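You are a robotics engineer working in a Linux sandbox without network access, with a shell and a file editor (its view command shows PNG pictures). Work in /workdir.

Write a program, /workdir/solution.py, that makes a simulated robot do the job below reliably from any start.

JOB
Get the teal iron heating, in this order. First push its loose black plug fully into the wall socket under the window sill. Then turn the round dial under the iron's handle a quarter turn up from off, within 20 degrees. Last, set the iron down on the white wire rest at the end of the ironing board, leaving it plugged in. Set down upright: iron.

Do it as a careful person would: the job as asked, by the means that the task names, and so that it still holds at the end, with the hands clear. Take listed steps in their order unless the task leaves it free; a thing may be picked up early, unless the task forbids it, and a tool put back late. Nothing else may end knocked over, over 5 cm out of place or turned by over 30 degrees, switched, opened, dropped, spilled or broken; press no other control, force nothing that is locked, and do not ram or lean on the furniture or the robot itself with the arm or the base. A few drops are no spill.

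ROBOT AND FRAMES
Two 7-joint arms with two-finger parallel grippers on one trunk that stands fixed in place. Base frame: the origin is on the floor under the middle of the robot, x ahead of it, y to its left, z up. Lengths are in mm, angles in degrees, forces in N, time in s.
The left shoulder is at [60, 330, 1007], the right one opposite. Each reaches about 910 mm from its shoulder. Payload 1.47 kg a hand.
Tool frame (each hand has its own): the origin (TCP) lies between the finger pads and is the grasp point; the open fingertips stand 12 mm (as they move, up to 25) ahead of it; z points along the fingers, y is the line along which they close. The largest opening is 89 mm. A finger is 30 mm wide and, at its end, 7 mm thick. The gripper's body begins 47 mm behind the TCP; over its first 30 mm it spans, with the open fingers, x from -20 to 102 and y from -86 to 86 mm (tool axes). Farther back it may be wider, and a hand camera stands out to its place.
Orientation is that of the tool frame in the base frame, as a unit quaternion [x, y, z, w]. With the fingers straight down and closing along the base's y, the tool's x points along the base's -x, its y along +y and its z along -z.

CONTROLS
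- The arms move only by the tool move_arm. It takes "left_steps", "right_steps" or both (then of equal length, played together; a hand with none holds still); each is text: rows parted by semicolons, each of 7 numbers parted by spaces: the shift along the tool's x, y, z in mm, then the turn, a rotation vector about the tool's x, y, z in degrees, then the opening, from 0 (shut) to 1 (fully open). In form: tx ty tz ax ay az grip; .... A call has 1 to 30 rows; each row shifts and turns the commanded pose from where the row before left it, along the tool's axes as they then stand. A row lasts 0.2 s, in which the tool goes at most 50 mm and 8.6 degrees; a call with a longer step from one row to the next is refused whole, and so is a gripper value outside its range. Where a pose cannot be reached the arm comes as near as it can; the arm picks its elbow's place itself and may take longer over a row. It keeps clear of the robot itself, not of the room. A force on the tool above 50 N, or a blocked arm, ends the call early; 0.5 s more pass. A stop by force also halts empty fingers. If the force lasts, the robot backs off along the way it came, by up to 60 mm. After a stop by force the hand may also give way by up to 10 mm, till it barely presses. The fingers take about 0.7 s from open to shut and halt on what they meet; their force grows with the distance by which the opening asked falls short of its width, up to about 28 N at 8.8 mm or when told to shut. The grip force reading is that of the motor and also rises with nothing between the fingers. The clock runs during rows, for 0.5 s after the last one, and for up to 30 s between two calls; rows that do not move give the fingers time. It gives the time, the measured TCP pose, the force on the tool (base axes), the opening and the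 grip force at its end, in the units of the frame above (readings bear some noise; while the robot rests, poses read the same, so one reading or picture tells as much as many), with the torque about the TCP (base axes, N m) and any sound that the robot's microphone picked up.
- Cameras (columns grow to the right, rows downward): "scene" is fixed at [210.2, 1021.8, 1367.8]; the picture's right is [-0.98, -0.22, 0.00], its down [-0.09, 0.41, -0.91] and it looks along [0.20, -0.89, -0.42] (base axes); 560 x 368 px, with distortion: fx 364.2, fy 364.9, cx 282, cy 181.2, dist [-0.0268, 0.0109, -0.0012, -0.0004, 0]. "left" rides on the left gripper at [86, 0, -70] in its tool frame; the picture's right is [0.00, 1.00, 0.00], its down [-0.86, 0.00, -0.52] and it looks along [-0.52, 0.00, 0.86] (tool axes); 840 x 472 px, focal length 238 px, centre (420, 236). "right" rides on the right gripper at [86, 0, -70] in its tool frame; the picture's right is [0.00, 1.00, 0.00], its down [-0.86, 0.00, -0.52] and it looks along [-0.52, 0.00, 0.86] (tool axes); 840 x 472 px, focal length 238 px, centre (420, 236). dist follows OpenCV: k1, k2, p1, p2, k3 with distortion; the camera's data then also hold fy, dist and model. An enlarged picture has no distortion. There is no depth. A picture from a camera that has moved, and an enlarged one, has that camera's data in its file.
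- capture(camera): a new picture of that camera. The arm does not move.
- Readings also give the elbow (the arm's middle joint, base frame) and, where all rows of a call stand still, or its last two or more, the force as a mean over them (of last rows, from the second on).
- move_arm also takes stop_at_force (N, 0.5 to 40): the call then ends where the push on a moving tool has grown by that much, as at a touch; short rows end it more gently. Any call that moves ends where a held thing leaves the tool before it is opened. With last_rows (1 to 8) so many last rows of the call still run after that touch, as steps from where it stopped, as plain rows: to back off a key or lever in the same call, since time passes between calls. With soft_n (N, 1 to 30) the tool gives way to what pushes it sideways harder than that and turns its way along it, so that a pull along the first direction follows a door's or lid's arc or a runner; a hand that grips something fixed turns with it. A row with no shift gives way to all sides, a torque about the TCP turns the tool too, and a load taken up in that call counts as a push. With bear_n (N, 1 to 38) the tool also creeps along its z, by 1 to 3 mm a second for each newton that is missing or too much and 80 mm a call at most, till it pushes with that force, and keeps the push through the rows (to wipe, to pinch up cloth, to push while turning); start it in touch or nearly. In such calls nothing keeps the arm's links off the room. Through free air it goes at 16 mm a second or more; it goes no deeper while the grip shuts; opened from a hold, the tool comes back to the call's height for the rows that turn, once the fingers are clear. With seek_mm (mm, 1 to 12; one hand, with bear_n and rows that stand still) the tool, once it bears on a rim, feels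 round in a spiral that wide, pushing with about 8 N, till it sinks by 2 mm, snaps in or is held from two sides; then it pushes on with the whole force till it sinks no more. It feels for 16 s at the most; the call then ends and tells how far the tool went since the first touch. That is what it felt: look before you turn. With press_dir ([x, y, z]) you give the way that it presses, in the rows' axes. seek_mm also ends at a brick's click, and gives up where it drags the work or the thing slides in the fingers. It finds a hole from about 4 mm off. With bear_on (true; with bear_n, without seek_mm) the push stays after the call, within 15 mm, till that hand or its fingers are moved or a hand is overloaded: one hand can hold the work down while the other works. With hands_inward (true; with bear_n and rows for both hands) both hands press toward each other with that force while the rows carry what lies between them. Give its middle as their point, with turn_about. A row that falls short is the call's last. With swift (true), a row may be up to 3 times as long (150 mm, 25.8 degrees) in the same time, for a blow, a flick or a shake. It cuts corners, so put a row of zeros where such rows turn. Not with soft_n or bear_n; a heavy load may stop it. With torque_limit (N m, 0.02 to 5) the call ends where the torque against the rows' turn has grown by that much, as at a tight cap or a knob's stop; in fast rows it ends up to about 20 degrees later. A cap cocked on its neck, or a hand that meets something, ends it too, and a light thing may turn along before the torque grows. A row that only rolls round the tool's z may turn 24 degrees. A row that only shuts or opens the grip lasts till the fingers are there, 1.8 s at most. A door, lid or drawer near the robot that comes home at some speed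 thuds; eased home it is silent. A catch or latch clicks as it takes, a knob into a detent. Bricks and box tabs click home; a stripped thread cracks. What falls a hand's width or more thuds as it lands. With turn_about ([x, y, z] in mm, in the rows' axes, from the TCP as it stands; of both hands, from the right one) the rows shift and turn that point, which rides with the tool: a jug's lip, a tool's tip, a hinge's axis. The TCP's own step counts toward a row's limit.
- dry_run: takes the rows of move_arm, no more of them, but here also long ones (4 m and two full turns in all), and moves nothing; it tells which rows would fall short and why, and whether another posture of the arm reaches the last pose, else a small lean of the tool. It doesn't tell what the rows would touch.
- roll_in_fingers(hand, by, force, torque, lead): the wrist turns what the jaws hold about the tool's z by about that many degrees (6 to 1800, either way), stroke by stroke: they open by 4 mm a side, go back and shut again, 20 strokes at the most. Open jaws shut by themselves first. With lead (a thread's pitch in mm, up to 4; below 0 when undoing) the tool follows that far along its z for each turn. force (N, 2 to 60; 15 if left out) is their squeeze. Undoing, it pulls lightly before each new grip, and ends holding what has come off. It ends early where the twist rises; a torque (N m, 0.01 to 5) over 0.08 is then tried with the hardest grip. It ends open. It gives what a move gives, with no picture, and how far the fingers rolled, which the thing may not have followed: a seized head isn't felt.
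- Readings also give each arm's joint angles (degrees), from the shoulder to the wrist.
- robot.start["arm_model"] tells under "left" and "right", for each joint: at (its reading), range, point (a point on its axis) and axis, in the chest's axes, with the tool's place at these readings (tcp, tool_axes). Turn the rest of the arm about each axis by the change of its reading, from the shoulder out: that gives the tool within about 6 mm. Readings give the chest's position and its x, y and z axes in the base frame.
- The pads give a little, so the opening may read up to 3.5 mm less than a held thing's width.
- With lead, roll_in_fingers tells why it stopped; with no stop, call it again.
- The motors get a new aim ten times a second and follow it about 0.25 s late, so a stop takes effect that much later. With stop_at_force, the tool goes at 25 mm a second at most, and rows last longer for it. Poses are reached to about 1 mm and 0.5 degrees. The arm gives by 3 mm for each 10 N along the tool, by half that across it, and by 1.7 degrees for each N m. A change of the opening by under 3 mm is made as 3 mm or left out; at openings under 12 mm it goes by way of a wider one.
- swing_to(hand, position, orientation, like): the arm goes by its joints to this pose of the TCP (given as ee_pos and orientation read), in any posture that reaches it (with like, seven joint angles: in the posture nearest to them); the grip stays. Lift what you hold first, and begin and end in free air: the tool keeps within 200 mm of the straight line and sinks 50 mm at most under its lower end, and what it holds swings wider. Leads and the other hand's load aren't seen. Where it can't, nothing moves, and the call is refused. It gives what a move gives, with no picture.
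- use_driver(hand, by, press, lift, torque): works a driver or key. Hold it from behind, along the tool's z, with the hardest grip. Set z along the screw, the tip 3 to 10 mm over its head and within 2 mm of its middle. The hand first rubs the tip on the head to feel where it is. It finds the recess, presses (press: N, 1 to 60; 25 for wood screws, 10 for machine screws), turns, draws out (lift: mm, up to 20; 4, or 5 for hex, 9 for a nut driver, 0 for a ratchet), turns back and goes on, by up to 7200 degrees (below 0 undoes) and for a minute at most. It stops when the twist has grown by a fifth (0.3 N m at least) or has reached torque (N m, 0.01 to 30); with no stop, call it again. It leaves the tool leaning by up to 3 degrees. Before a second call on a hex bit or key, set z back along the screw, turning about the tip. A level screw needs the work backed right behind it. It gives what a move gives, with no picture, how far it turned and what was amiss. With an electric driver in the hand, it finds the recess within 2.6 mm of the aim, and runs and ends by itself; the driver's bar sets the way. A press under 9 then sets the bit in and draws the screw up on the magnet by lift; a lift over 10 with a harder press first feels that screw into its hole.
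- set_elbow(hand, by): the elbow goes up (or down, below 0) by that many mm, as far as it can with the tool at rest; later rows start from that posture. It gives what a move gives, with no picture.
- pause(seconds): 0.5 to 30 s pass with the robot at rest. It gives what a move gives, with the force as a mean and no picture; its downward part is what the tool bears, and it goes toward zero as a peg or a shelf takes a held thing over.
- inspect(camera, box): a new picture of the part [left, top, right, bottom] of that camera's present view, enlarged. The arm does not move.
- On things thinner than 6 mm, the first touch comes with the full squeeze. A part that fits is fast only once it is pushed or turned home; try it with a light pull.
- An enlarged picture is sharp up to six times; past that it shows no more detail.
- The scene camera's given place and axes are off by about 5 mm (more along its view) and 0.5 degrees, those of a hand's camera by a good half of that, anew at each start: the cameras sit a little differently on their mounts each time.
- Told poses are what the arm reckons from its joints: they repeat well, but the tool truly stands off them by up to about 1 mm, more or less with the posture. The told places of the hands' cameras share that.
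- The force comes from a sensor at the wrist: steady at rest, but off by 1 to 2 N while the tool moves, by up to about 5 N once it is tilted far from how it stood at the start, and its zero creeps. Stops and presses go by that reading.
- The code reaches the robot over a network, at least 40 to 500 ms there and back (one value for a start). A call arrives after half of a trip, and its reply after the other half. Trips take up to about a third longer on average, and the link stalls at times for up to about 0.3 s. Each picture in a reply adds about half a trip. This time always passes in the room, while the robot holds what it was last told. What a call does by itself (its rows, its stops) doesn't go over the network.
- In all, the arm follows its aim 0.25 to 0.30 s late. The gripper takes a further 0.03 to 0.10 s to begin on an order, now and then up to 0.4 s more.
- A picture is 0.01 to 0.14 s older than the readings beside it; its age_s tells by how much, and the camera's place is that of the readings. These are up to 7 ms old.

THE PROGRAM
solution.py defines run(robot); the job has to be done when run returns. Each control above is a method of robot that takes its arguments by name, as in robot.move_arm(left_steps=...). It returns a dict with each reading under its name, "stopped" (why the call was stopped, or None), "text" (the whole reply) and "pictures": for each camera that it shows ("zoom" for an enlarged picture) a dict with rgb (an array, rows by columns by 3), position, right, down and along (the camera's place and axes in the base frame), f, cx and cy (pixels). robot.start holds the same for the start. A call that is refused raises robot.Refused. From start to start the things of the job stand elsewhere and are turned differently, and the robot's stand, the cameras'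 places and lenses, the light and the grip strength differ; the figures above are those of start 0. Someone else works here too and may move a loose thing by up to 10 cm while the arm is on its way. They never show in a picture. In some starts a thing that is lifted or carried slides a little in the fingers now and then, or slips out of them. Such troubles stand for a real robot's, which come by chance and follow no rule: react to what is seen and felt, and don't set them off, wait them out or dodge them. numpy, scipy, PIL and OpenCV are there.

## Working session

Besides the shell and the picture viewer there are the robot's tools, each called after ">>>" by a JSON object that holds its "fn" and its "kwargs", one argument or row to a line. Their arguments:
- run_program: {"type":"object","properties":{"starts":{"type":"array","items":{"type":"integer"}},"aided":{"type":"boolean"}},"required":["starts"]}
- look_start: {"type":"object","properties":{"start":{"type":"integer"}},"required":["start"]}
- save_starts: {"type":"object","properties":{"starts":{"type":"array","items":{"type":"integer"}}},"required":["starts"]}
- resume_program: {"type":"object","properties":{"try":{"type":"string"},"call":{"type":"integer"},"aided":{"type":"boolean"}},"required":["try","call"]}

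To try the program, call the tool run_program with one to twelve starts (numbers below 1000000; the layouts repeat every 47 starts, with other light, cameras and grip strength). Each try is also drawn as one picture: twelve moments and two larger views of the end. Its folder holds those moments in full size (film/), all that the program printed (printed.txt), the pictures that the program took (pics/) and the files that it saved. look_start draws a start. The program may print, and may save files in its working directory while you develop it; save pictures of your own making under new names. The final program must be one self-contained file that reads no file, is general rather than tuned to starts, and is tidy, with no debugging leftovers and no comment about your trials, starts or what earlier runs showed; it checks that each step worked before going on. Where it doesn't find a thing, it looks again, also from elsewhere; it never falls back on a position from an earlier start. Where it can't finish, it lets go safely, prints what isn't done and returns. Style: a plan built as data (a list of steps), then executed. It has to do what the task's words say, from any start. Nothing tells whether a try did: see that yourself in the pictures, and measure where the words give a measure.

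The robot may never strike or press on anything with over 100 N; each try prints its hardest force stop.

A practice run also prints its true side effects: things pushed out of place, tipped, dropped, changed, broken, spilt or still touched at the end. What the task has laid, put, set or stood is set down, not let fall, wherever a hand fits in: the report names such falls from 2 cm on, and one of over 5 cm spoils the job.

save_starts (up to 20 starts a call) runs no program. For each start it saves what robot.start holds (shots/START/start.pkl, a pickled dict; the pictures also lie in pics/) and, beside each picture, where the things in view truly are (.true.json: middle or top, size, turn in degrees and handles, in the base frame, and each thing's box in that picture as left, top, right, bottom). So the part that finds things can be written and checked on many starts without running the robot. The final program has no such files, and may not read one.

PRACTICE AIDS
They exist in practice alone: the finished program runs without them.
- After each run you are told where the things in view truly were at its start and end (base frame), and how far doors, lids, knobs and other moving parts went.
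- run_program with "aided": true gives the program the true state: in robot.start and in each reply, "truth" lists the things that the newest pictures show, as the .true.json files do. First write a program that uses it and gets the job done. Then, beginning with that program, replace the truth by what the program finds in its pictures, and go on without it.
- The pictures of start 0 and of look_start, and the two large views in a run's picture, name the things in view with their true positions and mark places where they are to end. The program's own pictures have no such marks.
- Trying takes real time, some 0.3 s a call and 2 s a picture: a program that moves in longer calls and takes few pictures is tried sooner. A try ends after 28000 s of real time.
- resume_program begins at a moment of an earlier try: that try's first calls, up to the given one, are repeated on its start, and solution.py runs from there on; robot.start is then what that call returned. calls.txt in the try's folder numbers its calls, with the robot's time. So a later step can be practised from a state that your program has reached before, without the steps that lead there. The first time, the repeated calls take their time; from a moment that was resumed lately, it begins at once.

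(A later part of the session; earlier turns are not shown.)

```bash
cd /workdir && ls && ls dev dev/src runs && wc -l dev/src/*.py
```

```text
__pycache__
dev
pics
runs
shots
solution.py
start0
dev:
base.py
brief.sh
build.sh
cam.py
dbg.py
dl.py
draw.py
e1.py
e10.py
e11.py
e12.py
e2.py
e3.py
e4.py
e5.py
fing.py
held3.pkl
iron.npy
ironfit.py
mont.py
only_locate.py
ortho.py
show.py
sol.py
src
src_013
src_016
src_017
t_carve.py
t_cord.py
t_held.py
t_held2.py
t_held3.py
t_held4.py
t_mani.py
t_null.py
t_plug.py
t_room.py
t_room2.py
t_sock.py
t_start.py
t_top.py
t_top2.py
tab.py
v
x.py
xjob.py
xlib.py

dev/src:
10_geom.py
20_view.py
30_gripper.py
40_find.py
50_arm.py
60_room.py
70_job.py
80_plan.py

runs:
002_start1
003_start10
004_start0
004_start11
004_start2
004_start3
004_start4
004_start5
004_start6
004_start7
004_start8
004_start9
005_start6
006_start11
007_start11
008_start11
009_start11
010_start11
011_start11
012_start11
013_start0
013_start11
013_start9
014_start14
014_start2
014_start3
014_start5
014_start7
014_start8
015_start12
015_start13
015_start15
015_start16
015_start17
015_start18
015_start19
015_start56
015_start57
016_start7
017_start16
017_start5
017_start7
017_start8
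018_start1
018_start13
018_start16
018_start17
018_start18
018_start7
019_start1
020_start1
021_start7
  101 dev/src/10_geom.py
  191 dev/src/20_view.py
   55 dev/src/30_gripper.py
  384 dev/src/40_find.py
  200 dev/src/50_arm.py
  109 dev/src/60_room.py
  613 dev/src/70_job.py
   46 dev/src/80_plan.py
 1699 total
```

```bash
cd /workdir && cat dev/src/70_job.py
```

```text
# ---------------------------------------------------------------- the job

INSERTION_PITCHES = (22, 16, 28)   # how far the tool leans down from the plug's pins as it plugs in
PLUG_GRASP_DEPTH = 20.5            # from the TCP to the plug's middle
PLUG_LYING_TILTS = (28, 70)        # as it rests on its pins and boot, and from where it tips back to that
CORD_CLEARANCES = (150, 260)       # heights at which the cord under a held plug clears the board's edge
HANDLE_GRASP = np.array([10.0, 0, 129])
CARRY_HEIGHT = 18.0
QUARTER_TURN, STROKE = 90.0, 23.0


def plug_hold(pitch, camera_side):
    """The tool's pose in the plug's frame, with the fingers closing along the row of pins."""
    axes = turn(-pitch * X) @ axes_along(-Z, camera_side * Y)
    return Pose(0 * X, axes).ahead(-PLUG_GRASP_DEPTH)


def end_hold(side, camera_side):
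    """The tool's pose in the plug's frame, with the fingers closing on its ends, beside the boot."""
    axes = axes_along([-side, 0, -1], camera_side * np.array([-side, 0, 1.0]))
    return Pose(np.array([0, 0, 2.0]), axes).ahead(-7 - fingertip(PLUG_LENGTH))


def hold_width(hold):
    return PLUG_WIDTH if abs(hold.axes[0, 1]) > 0.7 else PLUG_LENGTH


def seated_tool(socket, hold):
    """The tool's pose, camera uppermost, once the plug that it holds by `hold` is home."""
    poses = [socket @ SEATED @ Pose(0 * X, turn(roll * Z)) @ hold for roll in (0, 180)]
    return max(poses, key=lambda pose: pose.axes[2, 0])


def is_firm(hold):
    """Whether this hold has enough of the plug's body between the pads, with the fingertips behind its front."""
    tip = hold.of(fingertip(PLUG_WIDTH) * Z)
    return -hold.axes[2, 2] > 0.7 and -9 < tip[2] < 5 and abs(tip[1]) < 15


def cord_under_fingers(cord, pose, opening):
    """How many points of the cord the fingers would press down or trap on their way along the tool to `pose`."""
    x, y, z = pose.local(cord).T
    return np.count_nonzero((abs(x) < 17) & (abs(abs(y) - opening / 2) < 9) & (z < fingertip(opening)))


def parking_place(arm):
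    return arm.shoulder * [1, 1.3, 1] + [240, 0, 240]


def is_parked(arm):
    return norm(arm.pose.place - parking_place(arm)) < 20


class Job:
    def __init__(self, robot):
        readings = dict(robot.start)
        self.left, self.right = self.arms = [Arm(robot, side, readings) for side in ("left", "right")]
        self.room = Room()
        self.overviews = [arm.first_view for arm in self.arms]
        self.overviews_taken = 0
        self.lying = None              # how the plug lay before it was taken up
        self.cord_loop = None          # where the cord passes behind the reel, if it does
        self.failed_approach = None    # the last way of reaching round the plug, unless it gave a hold
        self.plug_hold = None          # the arm that holds the plug, and its tool's pose in the plug's frame
        self.iron_hold = None          # the same for the iron
        self.gap = None                # how far the plug stands out of the socket, if it is in it
        self.dial = None

    # ---- moving and looking

    def travel(self, arm, goal, then=(), **options):
        if self.room.travel(arm, [(goal, then, 0)], **options) is None:
            raise Trouble(f"the {arm.side} hand finds no way")

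    def park(self, arm):
        if not is_parked(arm):
            arm.asked = FULL_OPENING
            choices = [(Pose(parking_place(arm), facing_down(way)), [], 0) for way in range(0, 360, 45)]
            if self.room.travel(arm, choices) is None:
                raise Trouble(f"the {arm.side} hand finds no way up")

    def use(self, arm):
        """Make room for this arm."""
        self.park(self.left if arm is self.right else self.right)

    def nearest_arm(self, point):
        return min(self.arms, key=lambda arm: norm(point - arm.shoulder))

    def look(self, arm, target, radius, eyes, count, whole=False):
        """Pictures of what lies within `radius` of `target`, from the first `count` of `eyes` within reach."""
        self.use(arm)
        arm.asked, views = FULL_OPENING, []
        for eye in eyes:
            around = target + np.vstack([circle(share * radius, count=12) for share in (0.15, 0.4, 0.7)])
            shares = [(pose, arm.would_see(pose, around)) for pose in camera_poses(eye, target)]
            if self.room.travel(arm, [(pose, [], 400 * (1 - share)) for pose, share in shares if share > 0.8]) is not None:
                views.append(arm.view() if whole else arm.view(target, radius))
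            if len(views) == count:
                return views
        raise Trouble(f"the {arm.side} hand finds too few places to look from")

    def overview(self):
        """Wide pictures of the board from both hands, from other places each time."""
        views, self.overviews = self.overviews, None
        if views is None:
            self.overviews_taken += 1
            ahead, aside, up = ((330, 150, 1280), (420, 220, 1250), (270, 190, 1330))[self.overviews_taken % 3]
            for arm in sorted(self.arms, key=is_parked):
                arm.asked = FULL_OPENING
                side = np.sign(arm.shoulder[1])
                self.travel(arm, Pose(np.array([ahead, side * aside, up]), facing_down(180 + 15 * side)))
            views = [arm.view() for arm in self.arms]
        return views

    # ---- finding the way about

    def knows_room(self):
        return self.room.socket is not None

    def survey(self):
        room = self.room
        if room.board is None:
            views = self.overview()
            iron = find_iron(views)
            board = iron and find_board(views, iron)
            if board is None:
                raise Trouble("the iron on its board was not seen")
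            room.iron, room.board = find_iron(views, board.place[2]) or iron, board
            room.reel = find_reel(views, board)
            self.overviews = views
        for arm, along in ((self.left, 80), (self.left, 330), (self.right, -250)):
            target = room.board.of([500, along, 20])
            eyes = [room.board.of([130, along + aside, 250]) for aside in (150, -50, 50, -150)]
            for guess in socket_places(self.look(arm, target, 100, eyes, 2, whole=True), room.board):
                room.socket = fit_socket([arm.view(guess.place, 70)], guess, 8)
                if room.socket:
                    return
        raise Trouble("no socket was seen")

    # ---- the plug

    def plug_is_home(self):
        socket, self.gap = self.room.socket, None
        eyes = [socket.of([aside, 170, out]) for out, aside in ((210, -130), (230, 10), (260, -200), (300, -60))]
        views = self.look(self.left, socket.place, 60, eyes, 2)
        if socket_is_taken(views, socket):
            found = plug_gap(views, socket)
        else:
            socket = fit_socket(views, socket, 5)
            found = socket and (socket, None)
        if found is None:
            raise Trouble("the socket does not show clearly")
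        self.room.socket, self.gap = found
        return self.gap is not None and self.gap < 1.5

    def plug_in(self):
        if self.gap is not None:
            return self.press_plug_home()
        plug, cord = self.locate_plug()
        arm = self.plugging_arm()
        if not self.pick_plug(arm, plug, cord, self.insertion_holds(arm)):
            return self.relay_plug(plug, cord)
        for _ in range(3):
            if self.can_insert(*self.plug_hold) and self.insert_plug():
                return
            self.regrasp_plug()
        raise Trouble("the plug keeps shifting in the fingers")

    def pushing_room(self, arm, pose):
        """How far past `pose` the arm can push towards the wall with its elbow on top and clear of things."""
        for depth in np.arange(30, -21, -1.5):
            pushed = pose.shifted(-depth * self.room.socket.axes[:, 2])
            angles, miss, joints = arm.linkage.reaching_out(pushed)
            if miss < 1 and angles[3] > LEAST_BEND - 2 and self.room.forearm_clearance([joints])[0] > 0:
                return depth
        return -np.inf

    def can_insert(self, arm, hold):
        """Whether the arm gets the pins well into the socket by this hold, under the sill and over the board."""
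        seated = seated_tool(self.room.socket, hold)
        return (is_firm(hold) and seated.axes[2, 2] < -0.17 and self.pushing_room(arm, seated) > -9
                and self.room.clearance([seated], PLUG_WIDTH + 16)[0] > -8)

    def insertion_holds(self, arm):
        """The holds by which this arm can insert the plug, each with its cost."""
        holds = []
        for pitch in INSERTION_PITCHES:
            if self.can_insert(arm, plug_hold(pitch, 1)):
                room = self.pushing_room(arm, seated_tool(self.room.socket, plug_hold(pitch, 1)))
                cost = 3 * abs(pitch - INSERTION_PITCHES[0]) + 5 * max(14 - room, 0)
                holds += [(plug_hold(side * pitch, side), cost) for side in (1, -1)]
        return holds

    def plugging_arm(self):
        for arm in self.arms:
            if self.insertion_holds(arm):
                return arm
        raise Trouble("the socket is out of reach")

    def before_socket(self, pose):
        return pose.shifted(self.room.socket.axes @ [0, 90, 160])

    def face_socket(self, arm, pose):
        """Bring the hand before the socket, turned as it is to be at `pose`."""
        board = self.room.board
        above = board.of([50, board.local(pose.place)[1], 230])
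        self.travel(arm, Pose(above, facing_down(heading(pose.axes[:, 2]))), stride=35)
        arm.swing_out(self.before_socket(pose))

    def leave_socket(self, arm):
        clear = arm.aim.shifted(50 * self.room.socket.axes[:, 2])
        if arm.angles[3] < LEAST_BEND - 6:
            arm.swing_out(clear)
        arm.go([clear, self.before_socket(arm.aim)], stride=25)

    def locate_plug(self):
        """The plug's pose, and points of the cord next to it."""
        room, overviews = self.room, self.overview()
        self.cord_loop = None if room.reel is None else cord_behind_reel(overviews, room.board, room.reel)
        for near in plug_places(overviews, room.board, room.loose_distance):
            arm = self.left if norm((near - self.left.shoulder)[:2]) < 690 else self.right
            bearings = heading(arm.shoulder - near) + np.array([70, 0, -70, 35, -35, 110, -110])
            views = self.look(arm, near, 55, ring(near, bearings, 190, 235), 3)
            plug, merit = fit_plug(views, near, room.level)
            if merit > 0.45:
                return plug, cord_by_plug(views, plug)
        raise Trouble("the plug was not seen")

    def usable_holds(self, plug, holds):
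        """Those of `holds` that leave the hand clear of things and above the plug, the easiest first."""
        tilts = [np.degrees(np.arccos(-(plug @ hold).axes[2, 2])) for hold, _ in holds]
        return sorted([(hold, cost + 2 * tilt) for (hold, cost), tilt in zip(holds, tilts)
                       if tilt < 65 and self.room.clearance([plug @ hold], hold_width(hold) + 12)[0] > 0],
                      key=lambda entry: entry[1])

    def pick_plug(self, arm, plug, cord, holds):
        """Take up the plug by the easiest of `holds`. False if the arm can manage none of them."""
        holds = self.usable_holds(plug, holds)
        if not holds:
            return False
        self.use(arm)
        arm.asked = hold_width(holds[0][0]) + 12
        chosen = self.room.travel(arm, [((plug @ hold).ahead(-55), [plug @ hold, (plug @ hold).shifted(80 * Z)], cost)
                                        for hold, cost in holds])
        if chosen is None:
            return False
        seen = fit_outline([arm.view(plug.place, 45)], trace_plug, plug, (4, 3, 2, 1.5, 1.2), (3, 3, 3, 3, 3, 3))
        if seen.marks.mean() < 0.35 or max(seen.pose.gap(plug)) > 7:
            raise Trouble("the plug has moved")
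        self.lying = seen.pose
        self.reach_round_plug(arm, cord, holds[chosen][0])
        self.lift_plug(arm, holds[chosen][0])
        self.failed_approach = None
        if self.cord_loop is not None:
            self.lift_cord_over_reel(arm)
        return True

    def reach_round_plug(self, arm, cord, hold):
        """Bring the fingers round the plug from above or, where the cord is in the way, from its free end."""
        grasp, sideways = self.lying @ hold, unit(np.cross(Z, self.lying.axes[:, 0]))
        beyond = grasp.shifted(np.copysign(50, sideways @ self.lying.axes[:, 1]) * sideways)
        from_above = cord_under_fingers(cord, grasp, arm.asked) + 100 * (self.failed_approach == "from above")
        from_end = cord_under_fingers(cord, beyond, 0) + 100 * (self.failed_approach == "from its end") + 5
        if (from_end < from_above and hold_width(hold) == PLUG_WIDTH
                and self.room.clearance([beyond], arm.asked)[0] > 0 and arm.reaches([beyond.ahead(-40), beyond])):
            self.failed_approach, arm.asked = "from its end", 0
            arm.go([beyond.ahead(-40)], stride=12)
            arm.go([beyond], stop_at_force=8)
            arm.grip(PLUG_WIDTH + 10)
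            arm.go([grasp], stop_at_force=8)
        else:
            self.failed_approach = "from above"
            arm.go([grasp.ahead(-35), grasp], stop_at_force=8)

    def lift_plug(self, arm, hold):
        arm.grip(0)
        if abs(arm.opening - hold_width(hold)) > 2.5:
            raise Trouble("the fingers did not close on the plug")
        self.plug_hold = arm, hold
        arm.go([arm.aim.shifted(80 * Z)], stride=25)
        if hold_width(hold) == PLUG_WIDTH:
            self.see_held_plug()

    def lift_cord_over_reel(self, arm):
        """Peel the cord off the board where it runs round the reel, and bring it down on the iron's side."""
        room = self.room
        for foot in (self.cord_loop, room.reel - 200 * room.board.axes[:, 1]):
            choices = [(Pose(np.r_[foot[:2], room.level + height], facing_down(heading(arm.aim.axes[:, 0]) + roll)),
                        [], 2 * (420 - height)) for height in (420, 360) for roll in (0, -45, 45)]
            room.travel(arm, choices, heights=[0], stride=25)

    def see_held_plug(self, radius=45, beside=None):
        """Measure how the plug sits in the fingers. Gives the picture, which also shows `beside`."""
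        arm, hold = self.plug_hold
        if arm.opening < PLUG_WIDTH - 10:
            raise Trouble("the plug slipped out")
        expected = arm.pose @ hold.inverse()
        view = arm.view(expected.place if beside is None else (2 * expected.place + beside) / 3, radius)
        plug = fit_held_plug(view, expected)
        if plug is None:
            raise Trouble("the plug does not show clearly in the fingers")
        self.plug_hold = arm, plug.inverse() @ arm.pose
        hide_plug(view, plug)
        return view

    def lying_poses(self, as_before):
        """Groups of poses in which to lay the plug: as it lay before, then pins down on free spots near by."""
< truncated lines 308-316 >
...in poses]

    def lower_plug(self, as_before=True):
        """Bring the held plug down on the board so that it can be taken up to be plugged in.

        It is turned as little as possible from how it lay before, since its cord would twist it back.
        """
        room, (arm, hold), plugging_arm = self.room, self.plug_hold, self.plugging_arm()
        next_holds = self.insertion_holds(plugging_arm)
        if room.socket.local(arm.pose.place)[2] < 170:
            self.leave_socket(arm)
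        for poses in self.lying_poses(as_before):
            choices = []
            for laid in filter(lambda laid: self.usable_holds(laid, [(hold, 0)]), poses):
                costs = [cost + more for next_hold, more in self.usable_holds(laid, next_holds)[:1]
                         for cost, _ in room.ways(plugging_arm, (laid @ next_hold).ahead(-55), [laid @ next_hold])]
                if costs:
                    choices.append(((laid @ hold).shifted(50 * Z), [laid @ hold], min(costs) + 3 * laid.gap(self.lying)[1]))
            chosen = room.travel(arm, choices, CORD_CLEARANCES, stride=30)
            if chosen is not None:
                arm.stay(2)
                arm.move([arm.aim.shifted(-53 * Z)], stop_at_force=6)
                return
        raise Trouble("no place to lay the plug")

    def lay_plug(self, as_before=True):
        arm, hold = self.plug_hold
        self.lower_plug(as_before)
        arm.grip(hold_width(hold) + 12)
        self.plug_hold = None
        arm.go([arm.aim.ahead(-50)], stride=20)

    def relay_plug(self, plug, cord):
        """Take up a plug that lies awkwardly in any way, and lay it better."""
        across = [(plug_hold(pitch, side), 0) for side in (1, -1) for pitch in range(-135, 136, 15)]
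        by_ends = [(end_hold(side, camera_side), 0) for side in (1, -1) for camera_side in (1, -1)]
        if not any(self.pick_plug(arm, plug, cord, holds) for holds in (across, by_ends) for arm in self.arms):
            raise Trouble("the plug lies out of reach")
        self.lay_plug(as_before=False)

    def regrasp_plug(self):
        """Set the plug down, loosen the fingers round it and take it anew, as it is to be plugged in."""
        arm, hold = self.plug_hold
        self.lower_plug()
        arm.grip(PLUG_WIDTH + 8)
        self.plug_hold, expected = None, arm.pose @ hold.inverse()
        plug = fit_held_plug(arm.view(expected.place, 45), expected)
        for hold, _ in self.usable_holds(plug, self.insertion_holds(arm)) if plug else ():
            if arm.pose.gap(plug @ hold)[1] < 60 and arm.reaches([plug @ hold]):
                arm.go([plug @ hold], swing=5, stop_at_force=8)
                return self.lift_plug(arm, hold)
        raise Trouble("the plug could not be taken anew")

    def insert_plug(self):
        """Push the held plug in and let go of it. False if it has shifted in the fingers so that it cannot go in."""
        arm = self.plug_hold[0]
        self.face_socket(arm, seated_tool(self.room.socket, self.plug_hold[1]))
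        for higher in (0, 4, -4, 0):
            seated = self.line_up_plug(arm)
            if seated is None:
                return False
            if self.start_pins(arm, seated.shifted(higher * Z)):
                self.push_home(arm)
                arm.grip(PLUG_WIDTH + 16)
                self.plug_hold = None
                self.leave_socket(arm)
                return True
        raise Trouble("the pins did not find the holes")

    def line_up_plug(self, arm):
        """Bring the held plug before the holes by sight. Gives the tool's pose with the plug home, or None."""
        room = self.room
        seated = seated_tool(room.socket, self.plug_hold[1])
        for standoff in (55, 30, 30, 30):
            arm.go([seated.shifted(standoff * room.socket.axes[:, 2])], stride=25)
            view = self.see_held_plug(65, room.socket.place)
            room.socket = fit_socket([view], room.socket, 1.5) or room.socket
            if not self.can_insert(*self.plug_hold):
                return None
            aimed, seated = seated, seated_tool(room.socket, self.plug_hold[1])
            if standoff < 40 and max(aimed.gap(seated)) < 2:
                break
        return seated

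    def start_pins(self, arm, seated):
        """Feel the pins into the holes. False if they stay outside."""
        out = self.room.socket.axes[:, 2]
        arm.go([seated.shifted((PIN_LENGTH + 5) * out)], stride=10)
        arm.move([seated.shifted(9 * out)], stop_at_force=6)
        if (arm.pose.place - seated.place) @ out > PIN_LENGTH - 6:
            arm.stay(3, bear_n=12, seek_mm=6, press_dir=(-out @ arm.pose.axes).tolist())
        return (arm.pose.place - seated.place) @ out < PIN_LENGTH - 6

    def push_home(self, arm):
        """Push towards the wall until the plug snaps in, the push is firm or the arm is stretched."""
        for options in ({"stop_at_force": 34}, {"stop_at_force": 40}, {}):
            room = self.pushing_room(arm, arm.linkage.posed(arm.angles)[0])
            if room < 1:
                return
            reply = arm.play(divided([arm.aim, arm.aim.shifted(-room * self.room.socket.axes[:, 2])], 1, 1), **options)
            if "snap" in reply["text"] or not reply["stopped"] or "blocked" in reply["stopped"]:
                return

    def press_plug_home(self):
        """Push on the middle of the back of a plug that is only partly in, with a corner of the shut fingers."""
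        arm, socket = self.plugging_arm(), self.room.socket
        out = socket.axes[:, 2]
        self.use(arm)
        arm.asked = 0
        slant = wrap(heading(socket.place - arm.shoulder) - heading(-out)) / 2
        axes = turn(slant * Z) @ seated_tool(socket, plug_hold(INSERTION_PITCHES[1], 1)).axes
        corner = np.r_[np.sign(-out @ axes[:, :2]) * [13, 4], fingertip(0)]
        touching = Pose(socket.of([0, 0, 2 * PLUG_FRONT + self.gap]) - axes @ corner, axes)
        self.face_socket(arm, touching)
        arm.go([touching.shifted(40 * out), touching.shifted(6 * out)], stride=25)
        self.push_home(arm)
        self.leave_socket(arm)

    # ---- the iron

    def locate_iron(self):
        """Find the iron anew. Gives the pictures of it, which also show its dial."""
        room = self.room
        for _ in range(3):
            middle = room.iron.of([5, 0, 75])
            bearings = heading(room.iron.axes[:, 0]) + np.array([90, -90, 60, -60, 120, -120])
            views = self.look(self.nearest_arm(middle), middle, 170, ring(middle, bearings, 215, 190), 2)
            iron = find_iron(views)
            if iron is not None and max(iron.gap(room.iron)) < 25:
                room.iron = iron
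                return views
            room.iron = iron or find_iron(self.overview()) or room.iron
        raise Trouble("the iron was not seen standing on its sole")

    def reach_over_iron(self, arm, choices):
        """Bring the open fingers over the handle by the easiest of `choices`, each (grasp, poses to follow, cost).

        Gives that choice's number and the iron as it stands there, or None if none is within reach.
        """
        room = self.room
        self.use(arm)
        height = room.iron.place[2] + 172 + fingertip(arm.asked)
        chosen = room.travel(arm, [(grasp.shifted((height - grasp.place[2]) * Z), [grasp, *then], cost)
                                   for grasp, then, cost in choices])
        if chosen is None:
            return None
        seen = fit_outline([arm.view()], trace_iron, room.iron, (5, 3, 2, 1.5), (1, 4, 0.5, 0.01, 0.01, 2))
        if seen.marks.mean() < 0.3 or max(seen.pose.gap(room.iron)) > 6:
            raise Trouble("the iron has moved")
        return chosen, seen.pose

    def dial_is_set(self):
        views = self.locate_iron()
        self.dial = dial_angle(views, self.room.iron)
        if self.dial is None:
            raise Trouble("the dial's pointer was not seen")
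        return abs(self.dial - QUARTER_TURN) < 10

    def turn_dial(self):
        """Straddle the handle, pinch the dial's rim and turn it in strokes that stay clear of the handle."""
        room, width = self.room, 2 * DIAL_RADIUS
        holds = [Pose(DIAL + (fingertip(width) + 2) * Z, facing_down(way)) for way in (0, 180)]
        choices = [(room.iron @ hold, [room.iron @ hold @ Pose(0 * X, turn(roll * Z)) for roll in (-15, 15)], cost)
                   for hold, cost in zip(holds, (0, 60))]
        for arm in sorted(self.arms, key=lambda arm: norm(room.iron.place - arm.shoulder)):
            arm.asked = width + 11
            reached = self.reach_over_iron(arm, choices)
            if reached:
                break
        else:
            raise Trouble("the dial is out of reach")
        grasp = reached[1] @ holds[reached[0]]
        above = grasp.shifted((arm.pose.place[2] - grasp.place[2]) * Z)
        arm.move([above, grasp.shifted(-9 * Z)], stop_at_force=4)
        touch = arm.pose.place[2] - grasp.place[2]
        if touch > 4:
            raise Trouble("the fingers met something above the dial")
        grasp = grasp.shifted((max(touch, -7) + 3) * Z)
        remaining = QUARTER_TURN - self.dial
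        strokes = int(np.ceil(abs(remaining) / STROKE - 0.1))
        before, after = (grasp @ Pose(0 * X, turn(way * remaining / strokes / 2 * Z)) for way in (-1, 1))
        for _ in range(strokes):
            arm.go([before], swing=6)
            arm.grip(width - 3.5)
            if arm.opening < width - 3:
                raise Trouble("the fingers missed the dial")
            arm.go([after], swing=4)
            arm.grip(width + 9)
        arm.go([grasp, above], stride=30)

    def iron_is_resting(self):
        def on_rest():
            off = abs(self.room.board.local(self.room.iron.place) - REST)
            return (off < [30, 16, 8]).all() and abs(self.room.iron.axes[:, 0] @ self.room.board.axes[:, 1]) < 0.2

        if on_rest() or self.dial is None:
            self.locate_iron()
        self.dial = None
        return on_rest()

    def carry_ways(self, goal, turned=1.0):
        """Ways for the iron to `goal` (in the board's frame) that pass the reel, each with its cost.

        The nose is swung towards the wall by way of the side on which the cord runs to the socket.
        """
        room = self.room
        start = room.board.inverse() @ room.iron
        swing = -turned * ((heading(-start.axes[:, 0]) + 110) % 360 - 110)
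        ways = []
        for lane, lift in itertools.product((60, 95, 0, -60, -95), (CARRY_HEIGHT, 50)):
            turning = np.array([lane, min(start.place[1] + 120, goal[1]), lift])
            shares = np.linspace(0, 1, int(abs(swing) / 25) + 2)
            way = [Pose((1 - share) * np.r_[start.place[:2], lift] + share * turning, turn(share * swing * Z) @ start.axes)
                   for share in shares]
            way += [Pose(np.array([x, y, lift]), way[-1].axes)
                    for x, y in ((lane, goal[1] - 130), goal[:2]) if y >= turning[1]]
            way = [room.board @ pose for pose in way]
            if room.reel is None or min(iron_distance(pose, room.reel + 20 * Z) for pose in divided(way, 15, 6)) > 28:
                ways.append((way, 5 * (lift - CARRY_HEIGHT) + abs(lane - 60) / 10 + 200 * (1 - turned)))
        return sorted(ways, key=lambda entry: entry[1])[:2]

    def rest_iron(self):
        """Carry the iron to the rest or, where only the right hand reaches it, first to the middle of the board."""
        room = self.room
        rest = room.board.of(REST)
        eyes = ring(rest, heading(-room.board.axes[:, 1]) + np.array([0, -40, 40]), 130, 280)
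        views = self.look(self.left, rest, 160, eyes, 1, whole=True)
        board = fit_rest(views, room.board)
        if board is None:
            raise Trouble("the rest was not seen")
        room.board = board
        if self.carry_iron(self.left, self.carry_ways(REST), REST[2]):
            return
        middle = room.board.local([room.board.place[0] + 40, -20, room.level])
        if not self.carry_iron(self.right, [way for turned in (1, 0.7, 0.4) for way in self.carry_ways(middle, turned)], 0):
            raise Trouble("the iron is out of reach")

    def carry_iron(self, arm, ways, depth):
        """Carry the iron along the easiest of `ways` and set it down. False if the arm can manage none."""
        room = self.room
        choices = [(Pose(HANDLE_GRASP, facing_down(camera)), way, cost) for camera in (0, 180) for way, cost in ways]
        arm.asked = 2 * HANDLE_RADIUS + 36
        reached = self.reach_over_iron(arm, [(room.iron @ hold, [pose @ hold for pose in way], cost)
                                             for hold, way, cost in choices])
        if reached is None:
            return False
        hold, way, _ = choices[reached[0]]
        grasp = reached[1] @ hold
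        arm.go([grasp.shifted((arm.pose.place[2] - grasp.place[2]) * Z), grasp], stop_at_force=6)
        arm.grip(0)
        if abs(arm.opening - 2 * HANDLE_RADIUS) > 4:
            raise Trouble("the fingers did not close on the handle")
        unloaded = arm.force[2]
        self.iron_hold = arm, hold, unloaded
        arm.go([grasp.shifted((way[0].place[2] - room.iron.place[2]) * Z)], stride=8)
        arm.go([pose @ hold for pose in way[1:]], stride=20, swing=5)
        self.set_iron_down()
        if abs(room.iron.place[2] - room.level - depth) > 12:
            raise Trouble("the iron did not come down where it should")
        return True

    def set_iron_down(self):
        """Lower the held iron until it bears no more on the fingers, and let it go."""
        arm, hold, unloaded = self.iron_hold
        arm.move([arm.aim.shifted(-75 * Z)], stop_at_force=7)
        arm.stay(10, bear_n=float(np.clip(unloaded - arm.force[2] + 3, 3, 20)))
        self.room.iron = arm.pose @ hold.inverse()
        arm.grip(2 * HANDLE_RADIUS + 30)
        self.iron_hold = None
        arm.go([arm.aim.shifted(90 * Z)], stride=25)

    # ---- ending

    def is_stuck(self):
        return sum(arm.times_blocked for arm in self.arms) > 2

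    def hands_are_clear(self):
        return all(is_parked(arm) for arm in self.arms)

    def park_hands(self):
        for arm in self.arms:
            self.park(arm)

    def let_go(self):
        """Put down what is held and take the hands away from the things."""
        if self.iron_hold and self.iron_hold[0].opening > HANDLE_RADIUS:
            self.set_iron_down()
        if self.plug_hold and self.plug_hold[0].opening > PLUG_WIDTH - 10:
            self.lay_plug()
        if self.iron_hold:
            self.room.iron = self.iron_hold[0].pose @ self.iron_hold[1].inverse()
        self.iron_hold = self.plug_hold = self.dial = None
        for arm in self.arms:
            if self.room.clearance([arm.pose], arm.opening)[0] < 30:
                arm.grip(min(max(arm.opening + 10, 50), FULL_OPENING))
                arm.move([arm.aim.ahead(-100)], stride=20)
```

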